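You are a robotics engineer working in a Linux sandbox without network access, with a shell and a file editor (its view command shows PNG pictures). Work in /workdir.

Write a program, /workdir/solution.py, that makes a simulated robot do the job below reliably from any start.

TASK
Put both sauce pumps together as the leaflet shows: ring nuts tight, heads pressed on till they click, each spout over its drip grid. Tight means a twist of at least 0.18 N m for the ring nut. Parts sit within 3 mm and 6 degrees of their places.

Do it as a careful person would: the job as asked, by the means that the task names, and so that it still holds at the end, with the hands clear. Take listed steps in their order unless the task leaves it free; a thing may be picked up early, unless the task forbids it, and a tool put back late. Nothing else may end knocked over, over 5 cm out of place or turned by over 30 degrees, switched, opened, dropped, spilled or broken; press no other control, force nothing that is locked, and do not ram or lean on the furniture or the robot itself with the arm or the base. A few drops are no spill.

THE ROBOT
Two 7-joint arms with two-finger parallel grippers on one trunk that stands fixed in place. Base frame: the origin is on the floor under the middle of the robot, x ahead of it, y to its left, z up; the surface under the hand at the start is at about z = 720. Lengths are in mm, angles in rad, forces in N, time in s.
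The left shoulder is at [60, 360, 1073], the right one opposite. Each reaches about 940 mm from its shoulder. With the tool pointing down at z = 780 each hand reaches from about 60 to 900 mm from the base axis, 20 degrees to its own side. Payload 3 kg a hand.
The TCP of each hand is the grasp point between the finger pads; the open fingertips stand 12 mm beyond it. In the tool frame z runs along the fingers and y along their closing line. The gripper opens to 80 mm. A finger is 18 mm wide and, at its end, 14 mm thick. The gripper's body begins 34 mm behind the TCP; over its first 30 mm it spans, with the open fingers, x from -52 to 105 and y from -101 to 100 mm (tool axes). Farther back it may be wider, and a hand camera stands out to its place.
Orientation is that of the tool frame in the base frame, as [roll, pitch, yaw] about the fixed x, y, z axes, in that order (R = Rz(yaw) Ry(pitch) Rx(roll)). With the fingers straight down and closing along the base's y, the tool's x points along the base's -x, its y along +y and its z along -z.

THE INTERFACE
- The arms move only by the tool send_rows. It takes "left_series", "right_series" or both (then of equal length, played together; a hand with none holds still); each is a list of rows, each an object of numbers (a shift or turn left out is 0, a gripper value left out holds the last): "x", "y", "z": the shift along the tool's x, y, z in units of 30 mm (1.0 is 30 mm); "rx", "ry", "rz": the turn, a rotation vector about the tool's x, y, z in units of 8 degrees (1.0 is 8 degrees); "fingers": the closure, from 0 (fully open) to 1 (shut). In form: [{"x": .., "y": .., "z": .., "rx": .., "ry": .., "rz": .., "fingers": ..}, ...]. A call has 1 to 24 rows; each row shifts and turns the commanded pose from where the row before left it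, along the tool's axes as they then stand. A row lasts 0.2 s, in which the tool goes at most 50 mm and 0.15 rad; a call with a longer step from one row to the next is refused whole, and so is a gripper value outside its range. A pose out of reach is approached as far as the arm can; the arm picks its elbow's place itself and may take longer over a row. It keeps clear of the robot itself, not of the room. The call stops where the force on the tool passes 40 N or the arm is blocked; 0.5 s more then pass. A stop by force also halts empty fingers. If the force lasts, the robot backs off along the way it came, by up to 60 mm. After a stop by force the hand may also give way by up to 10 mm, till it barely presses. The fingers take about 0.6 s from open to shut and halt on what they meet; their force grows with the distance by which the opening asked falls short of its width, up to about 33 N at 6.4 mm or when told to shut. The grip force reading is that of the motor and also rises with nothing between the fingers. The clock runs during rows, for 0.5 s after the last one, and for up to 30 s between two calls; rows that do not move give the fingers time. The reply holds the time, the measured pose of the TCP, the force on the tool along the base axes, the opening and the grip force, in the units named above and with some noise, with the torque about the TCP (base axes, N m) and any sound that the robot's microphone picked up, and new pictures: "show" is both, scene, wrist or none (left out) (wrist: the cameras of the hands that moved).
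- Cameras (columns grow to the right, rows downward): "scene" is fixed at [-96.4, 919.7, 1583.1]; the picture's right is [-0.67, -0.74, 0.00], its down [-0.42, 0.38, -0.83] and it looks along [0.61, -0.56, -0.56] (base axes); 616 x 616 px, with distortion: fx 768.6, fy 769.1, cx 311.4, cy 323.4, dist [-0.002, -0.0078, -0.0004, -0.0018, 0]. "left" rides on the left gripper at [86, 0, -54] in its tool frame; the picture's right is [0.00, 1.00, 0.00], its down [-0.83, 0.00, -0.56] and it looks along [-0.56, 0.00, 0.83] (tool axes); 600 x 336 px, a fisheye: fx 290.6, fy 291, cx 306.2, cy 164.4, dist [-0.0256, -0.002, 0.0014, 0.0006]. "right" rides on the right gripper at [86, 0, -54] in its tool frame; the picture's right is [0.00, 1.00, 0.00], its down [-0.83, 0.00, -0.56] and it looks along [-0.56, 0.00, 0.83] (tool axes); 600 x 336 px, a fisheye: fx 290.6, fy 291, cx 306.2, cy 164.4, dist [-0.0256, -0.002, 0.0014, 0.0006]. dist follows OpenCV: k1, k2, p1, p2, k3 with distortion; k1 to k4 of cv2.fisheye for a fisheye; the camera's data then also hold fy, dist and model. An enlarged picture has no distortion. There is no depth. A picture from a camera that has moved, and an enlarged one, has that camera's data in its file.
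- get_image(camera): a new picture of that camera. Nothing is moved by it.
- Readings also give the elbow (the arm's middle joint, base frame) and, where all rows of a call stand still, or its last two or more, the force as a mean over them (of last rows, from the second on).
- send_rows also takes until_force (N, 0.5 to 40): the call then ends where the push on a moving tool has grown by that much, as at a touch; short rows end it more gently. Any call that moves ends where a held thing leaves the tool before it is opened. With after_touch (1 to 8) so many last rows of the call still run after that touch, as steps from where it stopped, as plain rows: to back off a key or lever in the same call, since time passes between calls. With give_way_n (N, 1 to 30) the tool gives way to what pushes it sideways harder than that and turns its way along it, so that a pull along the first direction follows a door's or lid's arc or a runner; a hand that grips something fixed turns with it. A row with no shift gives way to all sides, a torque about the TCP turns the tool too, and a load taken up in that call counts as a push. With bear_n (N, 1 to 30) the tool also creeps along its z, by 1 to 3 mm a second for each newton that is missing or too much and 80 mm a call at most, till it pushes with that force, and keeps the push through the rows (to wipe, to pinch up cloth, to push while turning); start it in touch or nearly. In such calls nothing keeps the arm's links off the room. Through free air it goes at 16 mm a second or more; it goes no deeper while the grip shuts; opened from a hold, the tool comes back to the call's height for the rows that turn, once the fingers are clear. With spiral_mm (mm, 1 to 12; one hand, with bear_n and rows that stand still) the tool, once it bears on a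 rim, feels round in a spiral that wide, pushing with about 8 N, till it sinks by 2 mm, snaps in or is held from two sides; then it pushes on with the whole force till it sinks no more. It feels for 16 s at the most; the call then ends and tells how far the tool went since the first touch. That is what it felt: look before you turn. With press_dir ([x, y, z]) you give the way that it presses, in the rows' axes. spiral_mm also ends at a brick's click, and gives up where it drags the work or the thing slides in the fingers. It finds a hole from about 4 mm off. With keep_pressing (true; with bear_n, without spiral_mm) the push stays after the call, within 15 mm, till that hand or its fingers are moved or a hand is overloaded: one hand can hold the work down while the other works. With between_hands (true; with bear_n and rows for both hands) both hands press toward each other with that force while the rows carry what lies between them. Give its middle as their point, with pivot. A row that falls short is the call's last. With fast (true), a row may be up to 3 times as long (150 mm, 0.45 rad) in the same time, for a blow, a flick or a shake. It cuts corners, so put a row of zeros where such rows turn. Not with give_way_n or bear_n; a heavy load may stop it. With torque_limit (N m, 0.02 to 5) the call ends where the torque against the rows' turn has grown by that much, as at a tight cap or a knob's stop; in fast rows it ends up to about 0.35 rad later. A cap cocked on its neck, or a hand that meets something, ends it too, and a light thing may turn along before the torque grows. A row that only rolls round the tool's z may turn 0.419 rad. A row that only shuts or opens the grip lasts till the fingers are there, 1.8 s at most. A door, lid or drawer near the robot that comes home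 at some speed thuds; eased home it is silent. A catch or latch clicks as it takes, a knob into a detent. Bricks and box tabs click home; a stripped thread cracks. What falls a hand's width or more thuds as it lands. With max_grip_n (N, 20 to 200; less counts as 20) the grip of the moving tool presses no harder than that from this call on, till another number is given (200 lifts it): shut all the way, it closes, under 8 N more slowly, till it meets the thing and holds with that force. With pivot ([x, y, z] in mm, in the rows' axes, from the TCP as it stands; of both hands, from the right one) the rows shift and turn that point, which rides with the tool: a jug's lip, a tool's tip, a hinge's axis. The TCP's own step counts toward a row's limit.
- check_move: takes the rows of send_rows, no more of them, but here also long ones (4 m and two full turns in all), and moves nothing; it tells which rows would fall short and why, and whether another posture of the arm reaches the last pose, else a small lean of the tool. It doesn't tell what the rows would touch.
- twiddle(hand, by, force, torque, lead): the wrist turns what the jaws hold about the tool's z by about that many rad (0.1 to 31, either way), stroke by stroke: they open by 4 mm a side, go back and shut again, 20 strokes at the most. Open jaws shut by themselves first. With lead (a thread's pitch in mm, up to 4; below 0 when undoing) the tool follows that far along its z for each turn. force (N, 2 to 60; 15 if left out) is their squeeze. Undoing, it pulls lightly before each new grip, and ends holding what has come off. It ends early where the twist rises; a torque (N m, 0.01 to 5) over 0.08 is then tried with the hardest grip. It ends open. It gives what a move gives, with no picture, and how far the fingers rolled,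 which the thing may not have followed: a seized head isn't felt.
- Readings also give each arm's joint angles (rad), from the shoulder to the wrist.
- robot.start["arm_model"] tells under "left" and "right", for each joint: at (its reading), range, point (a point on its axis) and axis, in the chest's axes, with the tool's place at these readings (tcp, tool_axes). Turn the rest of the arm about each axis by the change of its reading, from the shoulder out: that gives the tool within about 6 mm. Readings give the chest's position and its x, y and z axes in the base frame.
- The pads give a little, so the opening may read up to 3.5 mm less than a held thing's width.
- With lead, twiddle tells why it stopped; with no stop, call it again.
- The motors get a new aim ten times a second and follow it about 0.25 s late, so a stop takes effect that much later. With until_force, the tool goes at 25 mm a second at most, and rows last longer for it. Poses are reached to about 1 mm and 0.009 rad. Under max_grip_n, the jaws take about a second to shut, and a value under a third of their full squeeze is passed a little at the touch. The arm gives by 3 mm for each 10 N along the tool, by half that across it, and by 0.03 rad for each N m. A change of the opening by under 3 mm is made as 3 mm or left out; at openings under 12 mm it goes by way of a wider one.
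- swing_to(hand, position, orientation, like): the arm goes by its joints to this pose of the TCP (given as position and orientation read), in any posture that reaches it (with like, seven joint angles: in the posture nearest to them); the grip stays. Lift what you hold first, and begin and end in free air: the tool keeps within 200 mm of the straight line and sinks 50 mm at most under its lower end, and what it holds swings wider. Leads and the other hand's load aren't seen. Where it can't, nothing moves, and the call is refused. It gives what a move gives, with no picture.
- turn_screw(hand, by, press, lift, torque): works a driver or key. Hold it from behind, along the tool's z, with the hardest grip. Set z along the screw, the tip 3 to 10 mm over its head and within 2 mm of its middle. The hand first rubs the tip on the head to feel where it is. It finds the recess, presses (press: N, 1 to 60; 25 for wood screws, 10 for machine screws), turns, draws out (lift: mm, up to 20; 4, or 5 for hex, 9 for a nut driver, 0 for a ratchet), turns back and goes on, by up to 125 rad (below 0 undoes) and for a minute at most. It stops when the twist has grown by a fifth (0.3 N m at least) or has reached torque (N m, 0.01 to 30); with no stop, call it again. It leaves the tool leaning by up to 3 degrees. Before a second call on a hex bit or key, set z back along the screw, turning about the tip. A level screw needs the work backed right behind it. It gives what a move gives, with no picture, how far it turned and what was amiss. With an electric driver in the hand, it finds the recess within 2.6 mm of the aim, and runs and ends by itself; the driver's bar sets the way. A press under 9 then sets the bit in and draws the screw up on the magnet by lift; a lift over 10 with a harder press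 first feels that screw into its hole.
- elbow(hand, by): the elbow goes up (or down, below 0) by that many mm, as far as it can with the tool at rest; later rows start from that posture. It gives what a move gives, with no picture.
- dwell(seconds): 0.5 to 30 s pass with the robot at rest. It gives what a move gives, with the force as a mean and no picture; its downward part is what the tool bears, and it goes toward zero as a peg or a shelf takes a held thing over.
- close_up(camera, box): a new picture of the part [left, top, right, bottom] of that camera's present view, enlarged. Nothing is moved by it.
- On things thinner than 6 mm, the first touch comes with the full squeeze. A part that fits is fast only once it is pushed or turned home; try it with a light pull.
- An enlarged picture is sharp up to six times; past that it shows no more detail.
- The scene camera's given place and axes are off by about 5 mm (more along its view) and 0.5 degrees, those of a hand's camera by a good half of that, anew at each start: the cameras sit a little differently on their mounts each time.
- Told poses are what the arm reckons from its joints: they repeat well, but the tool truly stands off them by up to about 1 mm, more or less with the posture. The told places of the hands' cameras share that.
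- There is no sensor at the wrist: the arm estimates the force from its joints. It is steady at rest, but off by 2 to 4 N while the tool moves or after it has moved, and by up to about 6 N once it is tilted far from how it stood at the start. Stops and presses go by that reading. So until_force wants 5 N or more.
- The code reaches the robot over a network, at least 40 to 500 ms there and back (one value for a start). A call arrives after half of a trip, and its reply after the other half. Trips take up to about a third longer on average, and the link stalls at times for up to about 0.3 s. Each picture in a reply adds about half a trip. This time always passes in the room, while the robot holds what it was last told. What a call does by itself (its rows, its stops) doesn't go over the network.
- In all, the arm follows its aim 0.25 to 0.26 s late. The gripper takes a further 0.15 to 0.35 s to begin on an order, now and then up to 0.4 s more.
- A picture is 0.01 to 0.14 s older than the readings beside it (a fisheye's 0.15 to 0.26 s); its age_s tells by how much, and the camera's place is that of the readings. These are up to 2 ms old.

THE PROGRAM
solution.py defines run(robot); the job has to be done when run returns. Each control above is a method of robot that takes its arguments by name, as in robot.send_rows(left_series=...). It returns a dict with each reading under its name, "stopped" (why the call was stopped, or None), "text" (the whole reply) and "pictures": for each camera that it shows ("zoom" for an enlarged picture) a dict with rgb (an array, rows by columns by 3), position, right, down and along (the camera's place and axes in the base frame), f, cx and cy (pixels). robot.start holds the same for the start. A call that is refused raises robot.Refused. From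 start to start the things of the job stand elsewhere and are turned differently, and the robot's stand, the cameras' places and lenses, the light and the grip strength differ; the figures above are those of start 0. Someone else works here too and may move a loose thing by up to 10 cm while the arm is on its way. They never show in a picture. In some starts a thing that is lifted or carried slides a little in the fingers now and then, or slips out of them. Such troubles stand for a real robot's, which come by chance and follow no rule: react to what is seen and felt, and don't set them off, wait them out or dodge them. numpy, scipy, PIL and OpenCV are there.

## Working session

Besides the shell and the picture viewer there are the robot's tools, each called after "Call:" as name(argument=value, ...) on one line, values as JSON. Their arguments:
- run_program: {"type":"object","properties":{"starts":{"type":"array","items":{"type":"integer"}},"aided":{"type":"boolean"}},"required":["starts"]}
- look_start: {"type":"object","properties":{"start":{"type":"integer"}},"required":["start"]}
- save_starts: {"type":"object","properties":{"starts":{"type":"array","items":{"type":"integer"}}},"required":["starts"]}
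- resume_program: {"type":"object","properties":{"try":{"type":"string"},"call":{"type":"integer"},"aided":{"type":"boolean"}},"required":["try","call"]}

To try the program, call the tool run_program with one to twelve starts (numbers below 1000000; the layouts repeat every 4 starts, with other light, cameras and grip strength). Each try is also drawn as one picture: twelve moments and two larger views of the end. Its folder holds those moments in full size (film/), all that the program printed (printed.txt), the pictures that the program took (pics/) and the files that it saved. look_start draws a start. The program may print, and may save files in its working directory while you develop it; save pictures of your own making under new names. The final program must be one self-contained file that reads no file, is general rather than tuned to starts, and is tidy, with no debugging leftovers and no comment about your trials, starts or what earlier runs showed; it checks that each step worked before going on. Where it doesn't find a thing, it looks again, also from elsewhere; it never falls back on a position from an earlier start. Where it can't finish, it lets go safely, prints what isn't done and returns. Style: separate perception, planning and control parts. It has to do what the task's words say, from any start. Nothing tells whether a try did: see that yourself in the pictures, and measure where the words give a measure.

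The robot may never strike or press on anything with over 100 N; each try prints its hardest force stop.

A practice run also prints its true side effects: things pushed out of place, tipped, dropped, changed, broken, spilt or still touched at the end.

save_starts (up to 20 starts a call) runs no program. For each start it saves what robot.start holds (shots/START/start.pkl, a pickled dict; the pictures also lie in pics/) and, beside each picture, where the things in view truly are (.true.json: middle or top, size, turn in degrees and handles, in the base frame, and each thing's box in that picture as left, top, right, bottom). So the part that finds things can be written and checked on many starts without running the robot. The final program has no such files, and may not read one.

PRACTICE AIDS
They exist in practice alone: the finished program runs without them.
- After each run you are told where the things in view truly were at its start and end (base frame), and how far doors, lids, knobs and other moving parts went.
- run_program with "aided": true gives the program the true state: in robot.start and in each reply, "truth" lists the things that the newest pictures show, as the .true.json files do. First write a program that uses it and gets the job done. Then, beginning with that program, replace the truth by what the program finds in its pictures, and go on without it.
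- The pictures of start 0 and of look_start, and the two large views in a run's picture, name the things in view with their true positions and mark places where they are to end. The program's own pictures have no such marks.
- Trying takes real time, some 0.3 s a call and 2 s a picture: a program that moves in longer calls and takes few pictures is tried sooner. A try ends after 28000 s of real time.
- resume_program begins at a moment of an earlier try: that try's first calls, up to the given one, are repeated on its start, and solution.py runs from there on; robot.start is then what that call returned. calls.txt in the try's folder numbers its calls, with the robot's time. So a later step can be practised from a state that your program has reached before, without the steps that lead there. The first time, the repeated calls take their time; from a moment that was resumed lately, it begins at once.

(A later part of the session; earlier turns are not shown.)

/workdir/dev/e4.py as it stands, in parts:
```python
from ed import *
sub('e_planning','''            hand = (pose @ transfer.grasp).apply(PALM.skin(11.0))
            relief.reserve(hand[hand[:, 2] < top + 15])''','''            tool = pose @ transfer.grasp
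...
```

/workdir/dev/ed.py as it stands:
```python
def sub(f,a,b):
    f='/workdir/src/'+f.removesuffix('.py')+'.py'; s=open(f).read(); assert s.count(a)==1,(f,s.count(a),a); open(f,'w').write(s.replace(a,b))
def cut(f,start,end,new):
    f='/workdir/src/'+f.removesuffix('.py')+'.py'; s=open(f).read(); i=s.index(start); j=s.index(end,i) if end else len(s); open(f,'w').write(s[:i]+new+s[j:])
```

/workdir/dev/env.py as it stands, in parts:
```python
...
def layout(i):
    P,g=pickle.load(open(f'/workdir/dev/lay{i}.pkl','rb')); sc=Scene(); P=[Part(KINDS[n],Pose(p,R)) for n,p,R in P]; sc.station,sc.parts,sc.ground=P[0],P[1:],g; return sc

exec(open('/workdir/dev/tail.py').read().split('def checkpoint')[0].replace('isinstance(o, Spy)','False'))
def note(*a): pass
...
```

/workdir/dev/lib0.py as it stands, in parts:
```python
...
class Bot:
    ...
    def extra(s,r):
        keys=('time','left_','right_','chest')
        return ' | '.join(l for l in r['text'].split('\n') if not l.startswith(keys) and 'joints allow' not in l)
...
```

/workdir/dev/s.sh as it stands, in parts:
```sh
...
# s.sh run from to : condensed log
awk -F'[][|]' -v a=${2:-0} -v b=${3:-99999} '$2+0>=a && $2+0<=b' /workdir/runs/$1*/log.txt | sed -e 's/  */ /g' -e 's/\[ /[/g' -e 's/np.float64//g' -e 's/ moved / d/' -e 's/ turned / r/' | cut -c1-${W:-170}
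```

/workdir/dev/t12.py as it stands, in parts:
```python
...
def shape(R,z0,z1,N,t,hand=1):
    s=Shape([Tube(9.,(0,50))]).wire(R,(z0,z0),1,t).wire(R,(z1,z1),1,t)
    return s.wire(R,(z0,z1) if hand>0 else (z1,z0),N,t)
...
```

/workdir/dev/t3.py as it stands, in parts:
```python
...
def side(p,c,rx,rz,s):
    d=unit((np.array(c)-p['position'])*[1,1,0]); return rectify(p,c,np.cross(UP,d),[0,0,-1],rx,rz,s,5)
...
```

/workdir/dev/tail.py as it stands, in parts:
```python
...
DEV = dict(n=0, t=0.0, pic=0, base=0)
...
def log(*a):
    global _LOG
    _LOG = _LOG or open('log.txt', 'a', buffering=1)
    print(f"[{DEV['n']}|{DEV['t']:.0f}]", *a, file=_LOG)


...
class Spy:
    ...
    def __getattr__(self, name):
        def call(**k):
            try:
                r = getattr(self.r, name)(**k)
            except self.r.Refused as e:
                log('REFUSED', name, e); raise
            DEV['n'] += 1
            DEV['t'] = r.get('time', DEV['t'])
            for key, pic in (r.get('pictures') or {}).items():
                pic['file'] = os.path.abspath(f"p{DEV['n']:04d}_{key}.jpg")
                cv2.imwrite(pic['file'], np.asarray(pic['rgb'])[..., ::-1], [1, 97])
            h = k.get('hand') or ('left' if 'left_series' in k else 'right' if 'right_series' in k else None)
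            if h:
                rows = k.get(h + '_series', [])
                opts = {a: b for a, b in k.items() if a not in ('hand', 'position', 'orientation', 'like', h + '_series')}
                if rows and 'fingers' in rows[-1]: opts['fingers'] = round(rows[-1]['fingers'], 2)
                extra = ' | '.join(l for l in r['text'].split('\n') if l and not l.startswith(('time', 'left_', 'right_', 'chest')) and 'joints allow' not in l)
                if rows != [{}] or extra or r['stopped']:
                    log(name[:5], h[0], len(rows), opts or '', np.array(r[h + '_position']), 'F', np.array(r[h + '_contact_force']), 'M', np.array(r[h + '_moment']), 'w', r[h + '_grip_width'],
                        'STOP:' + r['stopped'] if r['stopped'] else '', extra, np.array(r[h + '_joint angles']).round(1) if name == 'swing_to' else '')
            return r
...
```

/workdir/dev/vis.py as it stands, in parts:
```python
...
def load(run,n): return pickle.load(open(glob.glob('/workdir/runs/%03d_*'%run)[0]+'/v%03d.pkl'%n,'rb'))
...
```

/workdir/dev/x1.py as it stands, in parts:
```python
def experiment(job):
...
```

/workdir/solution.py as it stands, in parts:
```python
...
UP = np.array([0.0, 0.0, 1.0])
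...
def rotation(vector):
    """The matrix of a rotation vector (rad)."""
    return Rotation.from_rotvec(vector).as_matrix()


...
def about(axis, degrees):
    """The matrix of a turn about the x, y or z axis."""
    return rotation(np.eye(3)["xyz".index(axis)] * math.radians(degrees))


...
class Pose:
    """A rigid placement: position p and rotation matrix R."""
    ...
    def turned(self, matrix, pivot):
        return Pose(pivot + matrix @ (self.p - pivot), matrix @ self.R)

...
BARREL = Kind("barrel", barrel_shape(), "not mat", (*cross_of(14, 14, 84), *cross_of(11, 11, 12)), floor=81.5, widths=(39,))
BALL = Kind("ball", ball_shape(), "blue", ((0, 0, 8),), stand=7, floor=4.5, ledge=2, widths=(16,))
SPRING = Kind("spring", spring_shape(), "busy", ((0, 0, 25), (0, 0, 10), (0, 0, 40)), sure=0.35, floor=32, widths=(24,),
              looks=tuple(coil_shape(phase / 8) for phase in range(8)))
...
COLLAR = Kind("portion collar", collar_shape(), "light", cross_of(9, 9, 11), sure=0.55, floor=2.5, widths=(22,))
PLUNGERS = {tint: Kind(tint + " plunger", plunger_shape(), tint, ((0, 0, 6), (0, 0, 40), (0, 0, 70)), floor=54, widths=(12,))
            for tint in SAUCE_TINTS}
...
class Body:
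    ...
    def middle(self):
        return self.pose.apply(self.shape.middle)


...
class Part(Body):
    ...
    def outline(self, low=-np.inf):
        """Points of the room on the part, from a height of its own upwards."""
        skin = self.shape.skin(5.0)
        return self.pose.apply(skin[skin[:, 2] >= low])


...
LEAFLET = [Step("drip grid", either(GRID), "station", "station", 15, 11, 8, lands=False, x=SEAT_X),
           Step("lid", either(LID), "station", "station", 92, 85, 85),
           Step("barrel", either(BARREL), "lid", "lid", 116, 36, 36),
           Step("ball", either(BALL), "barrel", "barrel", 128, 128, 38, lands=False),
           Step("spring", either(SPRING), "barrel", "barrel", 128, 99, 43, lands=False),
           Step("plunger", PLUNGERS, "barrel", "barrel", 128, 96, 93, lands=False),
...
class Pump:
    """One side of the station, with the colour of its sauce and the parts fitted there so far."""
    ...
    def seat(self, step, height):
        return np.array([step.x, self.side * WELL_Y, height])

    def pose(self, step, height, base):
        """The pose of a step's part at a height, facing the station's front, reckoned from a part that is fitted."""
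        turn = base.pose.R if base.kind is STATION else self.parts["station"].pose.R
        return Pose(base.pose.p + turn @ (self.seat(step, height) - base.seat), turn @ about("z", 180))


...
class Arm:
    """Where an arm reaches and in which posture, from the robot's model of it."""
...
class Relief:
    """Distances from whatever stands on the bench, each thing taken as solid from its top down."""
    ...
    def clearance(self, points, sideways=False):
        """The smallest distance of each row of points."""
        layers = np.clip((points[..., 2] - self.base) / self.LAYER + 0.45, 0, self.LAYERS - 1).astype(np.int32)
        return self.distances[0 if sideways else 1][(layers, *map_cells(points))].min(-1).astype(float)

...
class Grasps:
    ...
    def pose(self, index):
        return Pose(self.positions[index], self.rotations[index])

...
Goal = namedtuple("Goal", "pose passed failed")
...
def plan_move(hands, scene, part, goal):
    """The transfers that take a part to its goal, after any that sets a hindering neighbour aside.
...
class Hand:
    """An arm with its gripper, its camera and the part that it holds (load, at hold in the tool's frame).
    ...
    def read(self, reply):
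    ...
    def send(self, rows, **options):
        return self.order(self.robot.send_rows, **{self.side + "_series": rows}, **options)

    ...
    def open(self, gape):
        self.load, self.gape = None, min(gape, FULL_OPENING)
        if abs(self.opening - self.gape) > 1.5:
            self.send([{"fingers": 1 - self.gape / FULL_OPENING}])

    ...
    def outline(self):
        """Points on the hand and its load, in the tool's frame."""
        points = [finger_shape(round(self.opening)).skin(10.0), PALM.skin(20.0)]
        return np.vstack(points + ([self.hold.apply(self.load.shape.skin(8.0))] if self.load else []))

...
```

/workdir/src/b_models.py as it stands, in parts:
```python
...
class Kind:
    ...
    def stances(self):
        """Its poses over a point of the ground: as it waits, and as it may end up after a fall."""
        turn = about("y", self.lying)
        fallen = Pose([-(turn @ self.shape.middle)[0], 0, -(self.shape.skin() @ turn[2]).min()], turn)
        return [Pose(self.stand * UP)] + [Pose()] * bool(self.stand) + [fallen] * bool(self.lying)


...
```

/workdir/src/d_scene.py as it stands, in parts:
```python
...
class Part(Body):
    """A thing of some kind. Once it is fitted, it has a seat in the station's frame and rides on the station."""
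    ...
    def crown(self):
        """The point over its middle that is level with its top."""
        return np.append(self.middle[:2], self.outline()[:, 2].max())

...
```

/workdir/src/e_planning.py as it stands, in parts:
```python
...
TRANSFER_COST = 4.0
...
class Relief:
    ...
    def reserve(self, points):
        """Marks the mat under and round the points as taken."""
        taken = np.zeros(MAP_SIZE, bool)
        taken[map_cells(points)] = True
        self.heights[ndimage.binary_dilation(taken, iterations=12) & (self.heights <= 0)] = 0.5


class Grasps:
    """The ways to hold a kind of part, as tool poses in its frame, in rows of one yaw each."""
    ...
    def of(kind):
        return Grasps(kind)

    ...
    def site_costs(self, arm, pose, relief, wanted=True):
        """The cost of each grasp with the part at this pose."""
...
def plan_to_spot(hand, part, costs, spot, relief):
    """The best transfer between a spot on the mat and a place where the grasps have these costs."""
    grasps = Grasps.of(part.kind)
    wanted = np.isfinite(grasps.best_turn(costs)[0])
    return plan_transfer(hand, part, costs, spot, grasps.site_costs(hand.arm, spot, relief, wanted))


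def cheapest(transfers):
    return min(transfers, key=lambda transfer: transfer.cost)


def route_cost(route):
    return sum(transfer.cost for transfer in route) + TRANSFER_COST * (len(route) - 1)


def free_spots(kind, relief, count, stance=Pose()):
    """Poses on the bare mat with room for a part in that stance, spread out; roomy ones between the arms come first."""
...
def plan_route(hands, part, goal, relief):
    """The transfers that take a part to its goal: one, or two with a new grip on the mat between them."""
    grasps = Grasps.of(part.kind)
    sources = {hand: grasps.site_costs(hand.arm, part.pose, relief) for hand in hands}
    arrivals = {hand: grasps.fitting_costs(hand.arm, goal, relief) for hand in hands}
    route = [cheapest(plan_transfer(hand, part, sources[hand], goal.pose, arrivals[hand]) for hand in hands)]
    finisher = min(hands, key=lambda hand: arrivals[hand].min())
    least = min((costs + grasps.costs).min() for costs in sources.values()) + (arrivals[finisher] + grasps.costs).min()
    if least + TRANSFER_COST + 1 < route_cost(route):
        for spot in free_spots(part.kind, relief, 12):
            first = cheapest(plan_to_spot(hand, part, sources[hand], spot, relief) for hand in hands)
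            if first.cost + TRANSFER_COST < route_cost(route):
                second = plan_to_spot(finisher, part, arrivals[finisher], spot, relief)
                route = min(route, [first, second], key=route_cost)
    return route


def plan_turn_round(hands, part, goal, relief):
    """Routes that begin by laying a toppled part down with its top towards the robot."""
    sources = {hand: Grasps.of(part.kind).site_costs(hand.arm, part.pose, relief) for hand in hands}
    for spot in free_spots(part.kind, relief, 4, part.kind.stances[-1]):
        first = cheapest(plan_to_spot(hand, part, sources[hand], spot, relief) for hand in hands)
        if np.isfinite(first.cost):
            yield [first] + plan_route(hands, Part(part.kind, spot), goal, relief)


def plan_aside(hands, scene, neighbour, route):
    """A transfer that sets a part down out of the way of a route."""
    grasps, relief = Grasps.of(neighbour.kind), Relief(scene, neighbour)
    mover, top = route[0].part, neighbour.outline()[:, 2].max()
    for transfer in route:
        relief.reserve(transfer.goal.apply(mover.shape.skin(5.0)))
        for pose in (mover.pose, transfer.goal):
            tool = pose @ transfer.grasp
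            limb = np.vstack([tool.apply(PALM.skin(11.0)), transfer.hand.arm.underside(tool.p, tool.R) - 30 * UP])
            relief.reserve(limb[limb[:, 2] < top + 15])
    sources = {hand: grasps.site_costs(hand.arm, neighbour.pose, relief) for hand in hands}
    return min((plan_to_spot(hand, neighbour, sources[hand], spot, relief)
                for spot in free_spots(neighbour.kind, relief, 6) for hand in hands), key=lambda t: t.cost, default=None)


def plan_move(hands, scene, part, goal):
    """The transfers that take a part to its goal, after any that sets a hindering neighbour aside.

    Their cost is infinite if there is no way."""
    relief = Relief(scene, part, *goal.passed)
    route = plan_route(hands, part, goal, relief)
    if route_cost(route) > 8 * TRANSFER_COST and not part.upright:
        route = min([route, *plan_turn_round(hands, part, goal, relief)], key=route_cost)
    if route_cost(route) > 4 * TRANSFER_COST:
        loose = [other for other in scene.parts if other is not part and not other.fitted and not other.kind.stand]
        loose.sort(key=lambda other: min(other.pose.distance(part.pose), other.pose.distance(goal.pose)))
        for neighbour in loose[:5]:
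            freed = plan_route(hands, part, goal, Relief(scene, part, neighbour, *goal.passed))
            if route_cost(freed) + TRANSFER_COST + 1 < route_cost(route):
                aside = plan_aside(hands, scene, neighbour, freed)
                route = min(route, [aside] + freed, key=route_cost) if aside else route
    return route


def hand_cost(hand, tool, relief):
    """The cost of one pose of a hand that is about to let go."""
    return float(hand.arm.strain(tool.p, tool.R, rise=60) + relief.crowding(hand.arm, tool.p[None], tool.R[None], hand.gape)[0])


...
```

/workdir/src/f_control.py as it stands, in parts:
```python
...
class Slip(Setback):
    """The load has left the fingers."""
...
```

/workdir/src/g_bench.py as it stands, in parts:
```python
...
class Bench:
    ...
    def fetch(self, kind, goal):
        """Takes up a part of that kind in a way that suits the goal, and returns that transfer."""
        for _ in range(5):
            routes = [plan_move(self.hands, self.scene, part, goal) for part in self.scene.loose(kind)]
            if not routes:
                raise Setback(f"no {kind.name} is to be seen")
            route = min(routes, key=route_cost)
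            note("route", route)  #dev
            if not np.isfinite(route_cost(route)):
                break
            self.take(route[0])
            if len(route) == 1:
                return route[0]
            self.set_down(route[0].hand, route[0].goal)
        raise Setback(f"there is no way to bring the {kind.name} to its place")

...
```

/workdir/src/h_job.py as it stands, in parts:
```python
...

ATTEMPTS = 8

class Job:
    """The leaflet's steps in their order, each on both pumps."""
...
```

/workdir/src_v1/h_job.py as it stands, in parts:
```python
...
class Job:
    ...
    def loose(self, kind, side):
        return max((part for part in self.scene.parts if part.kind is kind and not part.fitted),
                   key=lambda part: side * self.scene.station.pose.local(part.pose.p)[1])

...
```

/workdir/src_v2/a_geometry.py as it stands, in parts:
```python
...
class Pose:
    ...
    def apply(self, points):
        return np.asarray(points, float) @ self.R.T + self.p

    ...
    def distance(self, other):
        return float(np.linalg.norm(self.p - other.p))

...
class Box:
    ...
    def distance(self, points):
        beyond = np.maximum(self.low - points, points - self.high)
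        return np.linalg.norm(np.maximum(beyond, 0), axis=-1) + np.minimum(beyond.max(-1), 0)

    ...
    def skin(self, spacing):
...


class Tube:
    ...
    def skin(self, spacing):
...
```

```bash
cd /workdir; cat > dev/xd.py <<'E'

_move, _dropped, _rng = Hand.move, set(), None
def _dropping(self, *goals):
    global _rng
    _rng = _rng or np.random.default_rng(int(abs(sum(DEV['robot'].start['left_position'])) * 10))
    part = self.load
    if part and len(goals) > 6 and DEV.get('task') not in _dropped:
        _dropped.add(DEV.get('task'))
        if _rng.random() < (0.5 if part.kind.lying or part.kind is BALL else 0.15):
            k = int(_rng.integers(2, max(len(goals) * 0.6, 3)))
            _move(self, *goals[:k])
            if part.kind.lying and _rng.random() < 0.85:
                pivot = part.middle
                _move(self, self.aim.turned(rotation(self.aim.R[:, 1] * math.radians(_rng.choice([-1, 1]) * (50 if part.kind is COLLAR else 28))), pivot))
            log('* DROP', part.kind.name, part.pose.p.round(), 'lean %.0f' % part.pose.lean)
            self.send([{"fingers": max(1 - (self.grip + 25) / 80, 0)}])
            self.grip = 200
            raise Slip('dropped on purpose')
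    return _move(self, *goals)
Hand.move = _dropping
_persist = Job.persist
def _p(self, fitting):
    DEV['task'] = self.done
    return _persist(self, fitting)
Job.persist = _p
E
cat > dev/build.py <<'E'
import glob,sys,re
# build.py | build.py final | build.py + extra.py | build.py RUN CALL [extra.py]
src=''.join(open(f).read() for f in sorted(glob.glob('/workdir/src/[a-y]_*.py')))
a=sys.argv[1:]
if a[:1]==['final']:
    src=''.join(l for l in src.splitlines(True) if not l.rstrip().endswith('#dev'))
else:
    res=None; extra=open(a[-1]).read() if a and a[-1].endswith('.py') else ''
    if a and a[0]!='+':
        res=glob.glob(f'/workdir/runs/{a[0]}*/job{int(a[1]):04d}.pkl')[0]
    src+=open('/workdir/dev/tail.py').read()+extra+f'\nRESUME={res!r}\nRESUME_CODE={"experiment(job)" if "def experiment" in extra else None!r}\n'
open('/workdir/solution.py','w').write(src); compile(src,'s','exec'); print(len(src.splitlines()),'lines')
E
python3 - <<'E'
import re
s=open('/workdir/dev/tail.py').read()
s=s.replace("if name == 'swing_to' else '')","if name == 'swing_to' or len(rows) > 8 and not opts else '')")
s=s.replace("extra = ' | '.join(l for l in r['text'].split('\\n') if l and not l.startswith(('time', 'left_', 'right_', 'chest'))","extra = ' | '.join(l for l in r['text'].split('\\n') if l and not l.startswith(('time', 'left_', 'right_', 'chest', 'stopped', 'hardest'))")
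open('/workdir/dev/tail.py','w').write(s)
E
sed -i 's/^ATTEMPTS = 8/ATTEMPTS = 8/' src/h_job.py
cat > dev/t25.py <<'E'
from env import *
class H:
    def __init__(s,st,side): s.arm=Arm(st,side); s.side=side
rng=np.random.default_rng(0)
L=0; st=pickle.load(open(f'/workdir/shots/{L}/start.pkl','rb')); hands=[H(st,'right'),H(st,'left')]
for kind in (BARREL,SPRING,PLUNGERS['red'],COLLAR):
  for n in range(5):
    sc=layout(L); pumps=[Pump(sc.station,1,'red'),Pump(sc.station,-1,'yellow')]
    for step in LEAFLET:
        if step.kinds['red'] is kind: break
        for pump in pumps:
            p=sc.loose(step.kinds[pump.tint])[0]; p.pose=pump.pose(step,step.rest,pump.parts[step.guide]); p.seat=pump.seat(step,step.rest); pump.parts[step.name]=p
    part=sc.loose(kind)[0]
    while 1:
        yaw=rng.uniform(90,270) if kind.lying==90 else rng.uniform(0,360)
        part.pose=Pose([rng.uniform(590,880),rng.uniform(-150,520),sc.height],about('z',yaw))@kind.stances[-1]
        if Relief(sc,part).clearance(part.outline()+3*UP,True)>3: break
    guide=pumps[0].parts[step.guide]; t=time.time()
    route=plan_move(hands,sc,part,Goal(pumps[0].pose(step,step.stop,guide),[guide]*(step.guide=='plunger')))
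    print(kind.name,part.middle[:2].round(),round(yaw),[(T.part.kind.name[-6:],T.hand.side[0],round(T.cost,1),round(np.degrees(np.arcsin(-T.grasp.R[2,0]))),round(T.goal.lean)) for T in route],'%.0fs'%(time.time()-t),flush=True)
E
cd dev; python3 t25.py | sed 's/np.float64//g'
```

```text
barrel [826. 462.] 6 [('barrel', 'r', (inf), -60, 0)] 3s/workdir/dev/t25.py:20: RuntimeWarning: invalid value encountered in arcsin
  print(kind.name,part.middle[:2].round(),round(yaw),[(T.part.kind.name[-6:],T.hand.side[0],round(T.cost,1),round(np.degrees(np.arcsin(-T.grasp.R[2,0]))),round(T.goal.lean)) for T in route],'%.0fs'%(time.time()-t),flush=True)
Traceback (most recent call last):
  File "/workdir/dev/t25.py", line 20, in <module>
    print(kind.name,part.middle[:2].round(),round(yaw),[(T.part.kind.name[-6:],T.hand.side[0],round(T.cost,1),round(np.degrees(np.arcsin(-T.grasp.R[2,0]))),round(T.goal.lean)) for T in route],'%.0fs'%(time.time()-t),flush=True)
                                                                                                              ~~~~~^^^^^^^^^^^^^^^^^^^^^^^^^^^^^^^^^^^^^^^^
ValueError: cannot convert float NaN to integer
```

```bash
cd /workdir/dev; sed -i 's/np.arcsin(-T.grasp.R\[2,0\])/np.arcsin(np.clip(-T.grasp.R[2,0],-1,1))/' t25.py; python3 t25.py | sed 's/np.float64//g'
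```

```text
barrel [826. 462.] 6 [('barrel', 'r', (inf), -60, 0)] 3s
barrel [ 827. -148.] 337 [('barrel', 'r', (17.5), -90, 88), ('barrel', 'l', (8.2), 35, 0)] 7s
barrel [600. 339.] 309 [('barrel', 'l', (9.4), 60, 0), ('barrel', 'l', (0.8), 5, 0)] 2s
barrel [848. 476.] 175 [('lunger', 'l', (1.3), 0, 0), ('barrel', 'l', (11.0), -60, 0), ('barrel', 'l', (0.8), 5, 0)] 11s
barrel [831. 377.] 30 [('barrel', 'l', (13.0), 90, 88), ('barrel', 'l', (8.2), 35, 0)] 7s
spring [ 844. -111.] 133 [('spring', 'r', (0.8), 5, 0), ('spring', 'r', (9.0), 40, 0), ('spring', 'l', (0.8), 5, 0)] 8s
spring [634. 152.] 151 [('spring', 'l', (11.2), 60, 0)] 2s
spring [ 657. -115.] 233 [('d head', 'r', (1.7), 5, 0), ('spring', 'l', (9.4), 60, 0)] 5s
spring [772. 471.] 109 [('spring', 'r', (inf), -60, 0)] 2s
spring [770. 517.] 167 [('lunger', 'l', (0.8), 10, 0), ('spring', 'l', (10.7), -60, 0), ('spring', 'l', (0.8), 5, 0)] 5s
red plunger [623. 338.] 336 [('lunger', 'l', (10.9), 75, 96), ('lunger', 'l', (10.4), 60, 0)] 4s
red plunger [ 871. -140.] 334 [('lunger', 'r', (inf), -60, 0)] 2s
red plunger [875. 491.] 311 [('lunger', 'r', (inf), -60, 0)] 2s
red plunger [872. 446.] 54 [('lunger', 'r', (inf), -60, 0)] 2s
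red plunger [718. 474.] 194 [('lunger', 'l', (11.9), -90, 96), ('lunger', 'l', (10.4), 60, 0)] 4s
portion collar [ 799. -139.] 95 [('collar', 'r', (11.2), 75, 90), ('collar', 'l', (11.9), 55, 0)] 5s
portion collar [739. 472.] 226 [('collar', 'l', (12.3), 55, 0)] 1s
portion collar [ 834. -105.] 102 [('collar', 'r', (14.6), -90, 90), ('collar', 'l', (11.9), 55, 0)] 4s
portion collar [715. 497.] 152 [('w head', 'l', (0.6), 0, 0), ('collar', 'l', (10.7), 45, 0)] 5s
portion collar [665.  12.] 191 [('collar', 'l', (12.2), 55, 0)] 1s
```

```bash
cd /workdir/dev; cat > e5.py <<'E'
from ed import *
cut('e_planning','def plan_turn_round(','def plan_aside(','''def plan_any_route(hands, part, goal, relief):
    """A route that, if need be, begins by laying a toppled part down with its top towards the robot."""
    route = plan_route(hands, part, goal, relief)
    if route_cost(route) > 8 * TRANSFER_COST and not part.upright:
        sources = {hand: Grasps.of(part.kind).site_costs(hand.arm, part.pose, relief) for hand in hands}
        for spot in free_spots(part.kind, relief, 3, part.kind.stances[-1]):
            first = cheapest(plan_to_spot(hand, part, sources[hand], spot, relief) for hand in hands)
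            if first.cost < route_cost(route):
                route = min(route, [first] + plan_route(hands, Part(part.kind, spot), goal, relief), key=route_cost)
    return route


''')
cut('e_planning','''    """The transfers that take a part to its goal, after any''','def hand_cost(','''    """The transfers that take a part to its goal, after any that set hindering neighbours aside.

    Their cost is infinite if there is no way."""
    route = plan_any_route(hands, part, goal, Relief(scene, part, *goal.passed))
    loose = [other for other in scene.parts if other is not part and not other.fitted and not other.kind.stand]
    loose.sort(key=lambda other: min(other.pose.distance(part.pose), other.pose.distance(goal.pose)))
    for group in [[other] for other in loose[:5]] + [loose[:2], loose[:4]]:
        if route_cost(route) > (3 + len(group)) * TRANSFER_COST:
            freed = plan_any_route(hands, part, goal, Relief(scene, part, *group, *goal.passed))
            if route_cost(freed) + len(group) * (TRANSFER_COST + 1) < route_cost(route):
                asides = [plan_aside(hands, scene, neighbour, freed) for neighbour in group]
                route = min(route, asides + freed, key=route_cost) if all(asides) else route
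    return route


''')
sub('e_planning','''    for transfer in route:
        relief.reserve(transfer.goal.apply(mover.shape.skin(5.0)))
        for pose in (mover.pose, transfer.goal):''','''    for transfer in route:
        relief.reserve(transfer.goal.apply(transfer.part.shape.skin(5.0)))
        for pose in (transfer.part.pose, transfer.goal):''')
sub('e_planning','''    mover, top = route[0].part, neighbour.outline()[:, 2].max()
''','')
sub('e_planning','limb[:, 2] < top + 15','limb[:, 2] < neighbour.crown[2] + 15')
sub('e_planning','''                second = plan_to_spot(finisher, part, arrivals[finisher], spot, relief)
''','''                second = plan_to_spot(finisher, part, arrivals[finisher], spot, relief)
''')
sub('g_bench','for _ in range(5):','for _ in range(8):')
E
python3 e5.py; python3 t25.py | sed 's/np.float64//g'
```

```text
barrel [826. 462.] 6 [('barrel', 'r', (inf), -60, 0)] 6s
barrel [ 827. -148.] 337 [('barrel', 'r', (17.5), -90, 88), ('barrel', 'l', (8.2), 35, 0)] 32s
barrel [600. 339.] 309 [('barrel', 'l', (9.4), 60, 0), ('barrel', 'l', (0.8), 5, 0)] 2s
barrel [848. 476.] 175 [('lunger', 'l', (1.3), 0, 0), ('barrel', 'l', (11.0), -60, 0), ('barrel', 'l', (0.8), 5, 0)] 25s
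barrel [831. 377.] 30 [('barrel', 'l', (13.0), 90, 88), ('barrel', 'l', (8.2), 35, 0)] 27s
spring [ 844. -111.] 133 [('spring', 'r', (0.8), 5, 0), ('spring', 'r', (9.0), 40, 0), ('spring', 'l', (0.8), 5, 0)] 13s
spring [634. 152.] 151 [('spring', 'l', (11.2), 60, 0)] 2s
spring [ 657. -115.] 233 [('d head', 'r', (1.7), 5, 0), ('spring', 'l', (9.4), 60, 0)] 5s
spring [772. 471.] 109 [('lunger', 'l', (0.5), 0, 0), ('spring', 'l', (9.0), -75, 90), ('spring', 'l', (7.5), 50, 0)] 8s
spring [770. 517.] 167 [('lunger', 'l', (0.8), 10, 0), ('spring', 'l', (10.7), -60, 0), ('spring', 'l', (0.8), 5, 0)] 8s
red plunger [623. 338.] 336 [('lunger', 'l', (10.9), 75, 96), ('lunger', 'l', (10.4), 60, 0)] 9s
red plunger [ 871. -140.] 334 [('lunger', 'r', (inf), -60, 0)] 4s
red plunger [875. 491.] 311 [('lunger', 'r', (inf), -60, 0)] 4s
red plunger [872. 446.] 54 [('lunger', 'r', (inf), -60, 0)] 4s
red plunger [718. 474.] 194 [('lunger', 'l', (11.9), -90, 96), ('lunger', 'l', (10.4), 60, 0)] 10s
portion collar [ 799. -139.] 95 [('collar', 'r', (11.2), 75, 90), ('collar', 'l', (11.9), 55, 0)] 13s
portion collar [739. 472.] 226 [('collar', 'l', (12.3), 55, 0)] 1s
portion collar [ 834. -105.] 102 [('collar', 'r', (14.6), -90, 90), ('collar', 'l', (11.9), 55, 0)] 13s
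portion collar [715. 497.] 152 [('w head', 'l', (0.6), 0, 0), ('collar', 'l', (10.7), 45, 0)] 4s
portion collar [665.  12.] 191 [('collar', 'l', (12.2), 55, 0)] 1s
```

```bash
cd /workdir; ls; ls dev runs | head -100; wc -l src/*
```

```text
dev
pics
runs
shots
solution.py
src
src_v1
src_v2
start0
dev:
build.py
col.py
dims.py
e1.py
e2.py
e3.py
e4.py
e5.py
ed.py
env.py
ex1.py
ex2.py
ex3.py
ex4.py
ex5.py
g0.png
g1.png
g2.png
g3.png
lay0.pkl
lay1.pkl
lay2.pkl
lay3.pkl
lib0.py
m.png
m.py
m2.png
m8.pkl
mont.py
mv.py
n.sh
nut.py
o1.txt
o10.txt
o17.txt
o2.txt
o3.txt
o8.txt
ortho.py
s.sh
st.py
t1.py
t10.py
t11.py
t12.py
t13.py
t14.py
t15.py
t2.py
t20.py
t21.py
t22.py
t23.py
t24.py
t25.py
t3.py
t4.py
t5.py
t6.py
t7.py
t7a.txt
t7b.txt
t8.py
t9.py
tail.py
vis.py
x1.py
x2.py
x3.py
x4.py
x5.py
x6.py
xd.py
xs.py

runs:
002_start1
003_start0
004_start0
005_start0
006_start0
008_start0
009_start0
010_start10
010_start17
010_start3
010_start8
011_start0
011_start1
012_start0
013_start0
013_start1
014_start1
015_start1
016_start1
017_start1
018_start1
019_start0
019_start1
   267 src/a_geometry.py
   168 src/b_models.py
   234 src/c_vision.py
   392 src/d_scene.py
   463 src/e_planning.py
   183 src/f_control.py
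   179 src/g_bench.py
   279 src/h_job.py
  2165 total
```

```bash
cd /workdir; cat dev/build.py; cat dev/xd.py; cat dev/tail.py; cat dev/s.sh dev/n.sh
```

```text
import glob,sys,re
# build.py | build.py final | build.py + extra.py | build.py RUN CALL [extra.py]
src=''.join(open(f).read() for f in sorted(glob.glob('/workdir/src/[a-y]_*.py')))
a=sys.argv[1:]
if a[:1]==['final']:
    src=''.join(l for l in src.splitlines(True) if not l.rstrip().endswith('#dev'))
else:
    res=None; extra=open(a[-1]).read() if a and a[-1].endswith('.py') else ''
    if a and a[0]!='+':
        res=glob.glob(f'/workdir/runs/{a[0]}*/job{int(a[1]):04d}.pkl')[0]
    src+=open('/workdir/dev/tail.py').read()+extra+f'\nRESUME={res!r}\nRESUME_CODE={"experiment(job)" if "def experiment" in extra else None!r}\n'
open('/workdir/solution.py','w').write(src); compile(src,'s','exec'); print(len(src.splitlines()),'lines')

_move, _dropped, _rng = Hand.move, set(), None
def _dropping(self, *goals):
    global _rng
    _rng = _rng or np.random.default_rng(int(abs(sum(DEV['robot'].start['left_position'])) * 10))
    part = self.load
    if part and len(goals) > 6 and DEV.get('task') not in _dropped:
        _dropped.add(DEV.get('task'))
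        if _rng.random() < (0.5 if part.kind.lying or part.kind is BALL else 0.15):
            k = int(_rng.integers(2, max(len(goals) * 0.6, 3)))
            _move(self, *goals[:k])
            if part.kind.lying and _rng.random() < 0.85:
                pivot = part.middle
                _move(self, self.aim.turned(rotation(self.aim.R[:, 1] * math.radians(_rng.choice([-1, 1]) * (50 if part.kind is COLLAR else 28))), pivot))
            log('* DROP', part.kind.name, part.pose.p.round(), 'lean %.0f' % part.pose.lean)
            self.send([{"fingers": max(1 - (self.grip + 25) / 80, 0)}])
            self.grip = 200
            raise Slip('dropped on purpose')
    return _move(self, *goals)
Hand.move = _dropping
_persist = Job.persist
def _p(self, fitting):
    DEV['task'] = self.done
    return _persist(self, fitting)
Job.persist = _p


# ---------------- development harness ----------------
import os, pickle, time, traceback, copyreg, sys
np.set_printoptions(precision=2, suppress=True, linewidth=200)
DEV = dict(n=0, t=0.0, pic=0, base=0)
_KINDS = {k.name: k for k in [STATION] + [k for k, _ in INVENTORY]}
_LOG = None


def log(*a):
    global _LOG
    _LOG = _LOG or open('log.txt', 'a', buffering=1)
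    print(f"[{DEV['n']}|{DEV['t']:.0f}]", *a, file=_LOG)


def _draw(view, body, others, before):
    im = view.rgb[..., ::-1].copy()
    for pose, col in ((body.pose, (0, 255, 0)),):
        b = Body(body.shape, pose)
        P, T, w = view.edges(b, [o for o in others if o is not body], 7 / view.scale(b.middle))
        for u in view.project(P):
            cv2.circle(im, (int(u[0] * 16), int(u[1] * 16)), 12, col, -1, cv2.LINE_AA, 4)
    return im


def note(what, *a):
    if what == 'route':
        for T in a[0]:
            p, q = T.part.pose @ T.grasp, T.goal @ T.grasp
            log('  route', T.part.kind.name, T.hand.side, 'cost %.1f tilt %.0f yaw %.0f->%.0f' % (T.cost, np.degrees(np.arcsin(-T.grasp.R[2, 0])), wrap(p.yaw + 180), wrap(q.yaw + 180)), 'to', T.goal.p.round())
    elif what == 'survey':
        log('* survey', *a[:2])
        with open(f"survey{DEV['n']:04d}.pkl", 'wb') as f:
            _Pick(f).dump([v.raw for v in a[2]])
    elif len(a) >= 5 and isinstance(a[1], View):
        body, view, others, before, score = a[:5]
        DEV['pic'] += 1
        name = f"o{DEV['n']:04d}_{DEV['pic'] % 10}"
        cv2.imwrite(name + '.jpg', _draw(view, body, others, before), [1, 92])
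        d = body.pose.p - before.p
        r = np.degrees(rotation_vector(body.pose.R @ before.R.T))
        log(f'* {what} {body.kind.name} {score:.2f} at', body.pose.p.round(1), 'moved', d.round(1), 'turned', r.round(1), 'lean %.1f' % body.pose.lean, name, *a[5:])
        with open(name + '.pkl', 'wb') as f:
            _Pick(f).dump(dict(body=body, before=before, others=list(others), view=_slim(view)))
    else:
        log('*', what, *a)


def _slim(view):
    c = view.tool @ view.lens
    return dict(picture=dict(jpg=cv2.imencode('.png', view.rgb)[1] if False else None, position=c.p, right=c.R[:, 0], down=c.R[:, 1], along=c.R[:, 2], f=view.focal, cx=view.centre[0], cy=view.centre[1]),
                file=getattr(view, 'file', None), tool=view.tool, opening=view.fingers[0].shape.solids[0].high[1] * -2, mount=view.mount)


_view_init = View.__init__


def _init(self, picture, *a):
    _view_init(self, picture, *a)
    self.file = picture.get('file')
    self.raw = ({k: v for k, v in picture.items() if k != 'rgb'}, a[0], a[1], 'left' if a[0].p[1] > -999 and a[2] is DEV.get('left_mount') else id(a[2]))


View.__init__ = _init


class _Pick(pickle.Pickler):
    def persistent_id(self, o):
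        if isinstance(o, Kind): return ('kind', o.name)
        if isinstance(o, Spy): return ('robot', 0)
        if isinstance(o, Shape):
            for k in _KINDS.values():
                if k.shape is o: return ('shape', k.name)
        if isinstance(o, type) and globals().get(o.__name__) is o and o.__module__ == Pose.__module__: return ('class', o.__name__)
        return None


class _Unpick(pickle.Unpickler):
    def persistent_load(self, i):
        return {'kind': lambda: _KINDS[i[1]], 'shape': lambda: _KINDS[i[1]].shape, 'robot': lambda: DEV.get('robot'), 'class': lambda: globals()[i[1]]}[i[0]]()


def checkpoint(job, tag=''):
    with open(f"job{DEV['n']:04d}.pkl", 'wb') as f:
        _Pick(f).dump(job)
    log('==== checkpoint', job.done, tag, 'call', DEV['n'], 'real %.0f cpu %.0f' % (time.time() - DEV['t0'], time.process_time()))


class Spy:
    def __init__(self, robot):
        self.r, self.start, self.Refused = robot, robot.start, robot.Refused

    def __getattr__(self, name):
        def call(**k):
            try:
                r = getattr(self.r, name)(**k)
            except self.r.Refused as e:
                log('REFUSED', name, e); raise
            DEV['n'] += 1
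            DEV['t'] = r.get('time', DEV['t'])
            for key, pic in (r.get('pictures') or {}).items():
                pic['file'] = os.path.abspath(f"p{DEV['n']:04d}_{key}.jpg")
                cv2.imwrite(pic['file'], np.asarray(pic['rgb'])[..., ::-1], [1, 97])
            h = k.get('hand') or ('left' if 'left_series' in k else 'right' if 'right_series' in k else None)
            if h:
                rows = k.get(h + '_series', [])
                opts = {a: b for a, b in k.items() if a not in ('hand', 'position', 'orientation', 'like', h + '_series')}
                if rows and 'fingers' in rows[-1]: opts['fingers'] = round(rows[-1]['fingers'], 2)
                extra = ' | '.join(l for l in r['text'].split('\n') if l and not l.startswith(('time', 'left_', 'right_', 'chest', 'stopped', 'hardest')) and 'joints allow' not in l)
                if rows != [{}] or extra or r['stopped']:
                    log(name[:5], h[0], len(rows), opts or '', np.array(r[h + '_position']), 'F', np.array(r[h + '_contact_force']), 'M', np.array(r[h + '_moment']), 'w', r[h + '_grip_width'],
                        'STOP:' + r['stopped'] if r['stopped'] else '', extra, np.array(r[h + '_joint angles']).round(1) if name == 'swing_to' or len(rows) > 8 and not opts else '')
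            return r
        return call


_run = run


def run(robot):
    DEV['t0'] = time.time()
    spy = DEV['robot'] = Spy(robot)
    try:
        if RESUME:
            with open(RESUME, 'rb') as f:
                job = _Unpick(f).load()
            DEV['n'] = int(RESUME[-8:-4])
            exec(RESUME_CODE or 'job.work()', globals(), dict(job=job))
        else:
            _run(spy)
    except Exception:
        log(traceback.format_exc()); print(traceback.format_exc()[-600:])
    log('END real %.0f cpu %.0f' % (time.time() - DEV['t0'], time.process_time()))
    print('\n' * 1200)
#!/bin/bash
# s.sh run from to : condensed log
awk -F'[][|]' -v a=${2:-0} -v b=${3:-99999} '$2+0>=a && $2+0<=b' /workdir/runs/$1*/log.txt | sed -e 's/  */ /g' -e 's/\[ /[/g' -e 's/np.float64//g' -e 's/ moved / d/' -e 's/ turned / r/' | cut -c1-${W:-170}
#!/bin/bash
# n.sh run from to : notes only
W=400 /workdir/dev/s.sh "$@" | grep -E "\* |route|====|REFUSED|STOP|heard|Error|Trace" | sed -e 's/ lean / l/' -e 's/portion //; s/the force on the tool changed by as much as was asked.*//' -e 's/ r\[[^]]*\]//' -e 's/ real .*//' | cut -c1-${W:-130}
```

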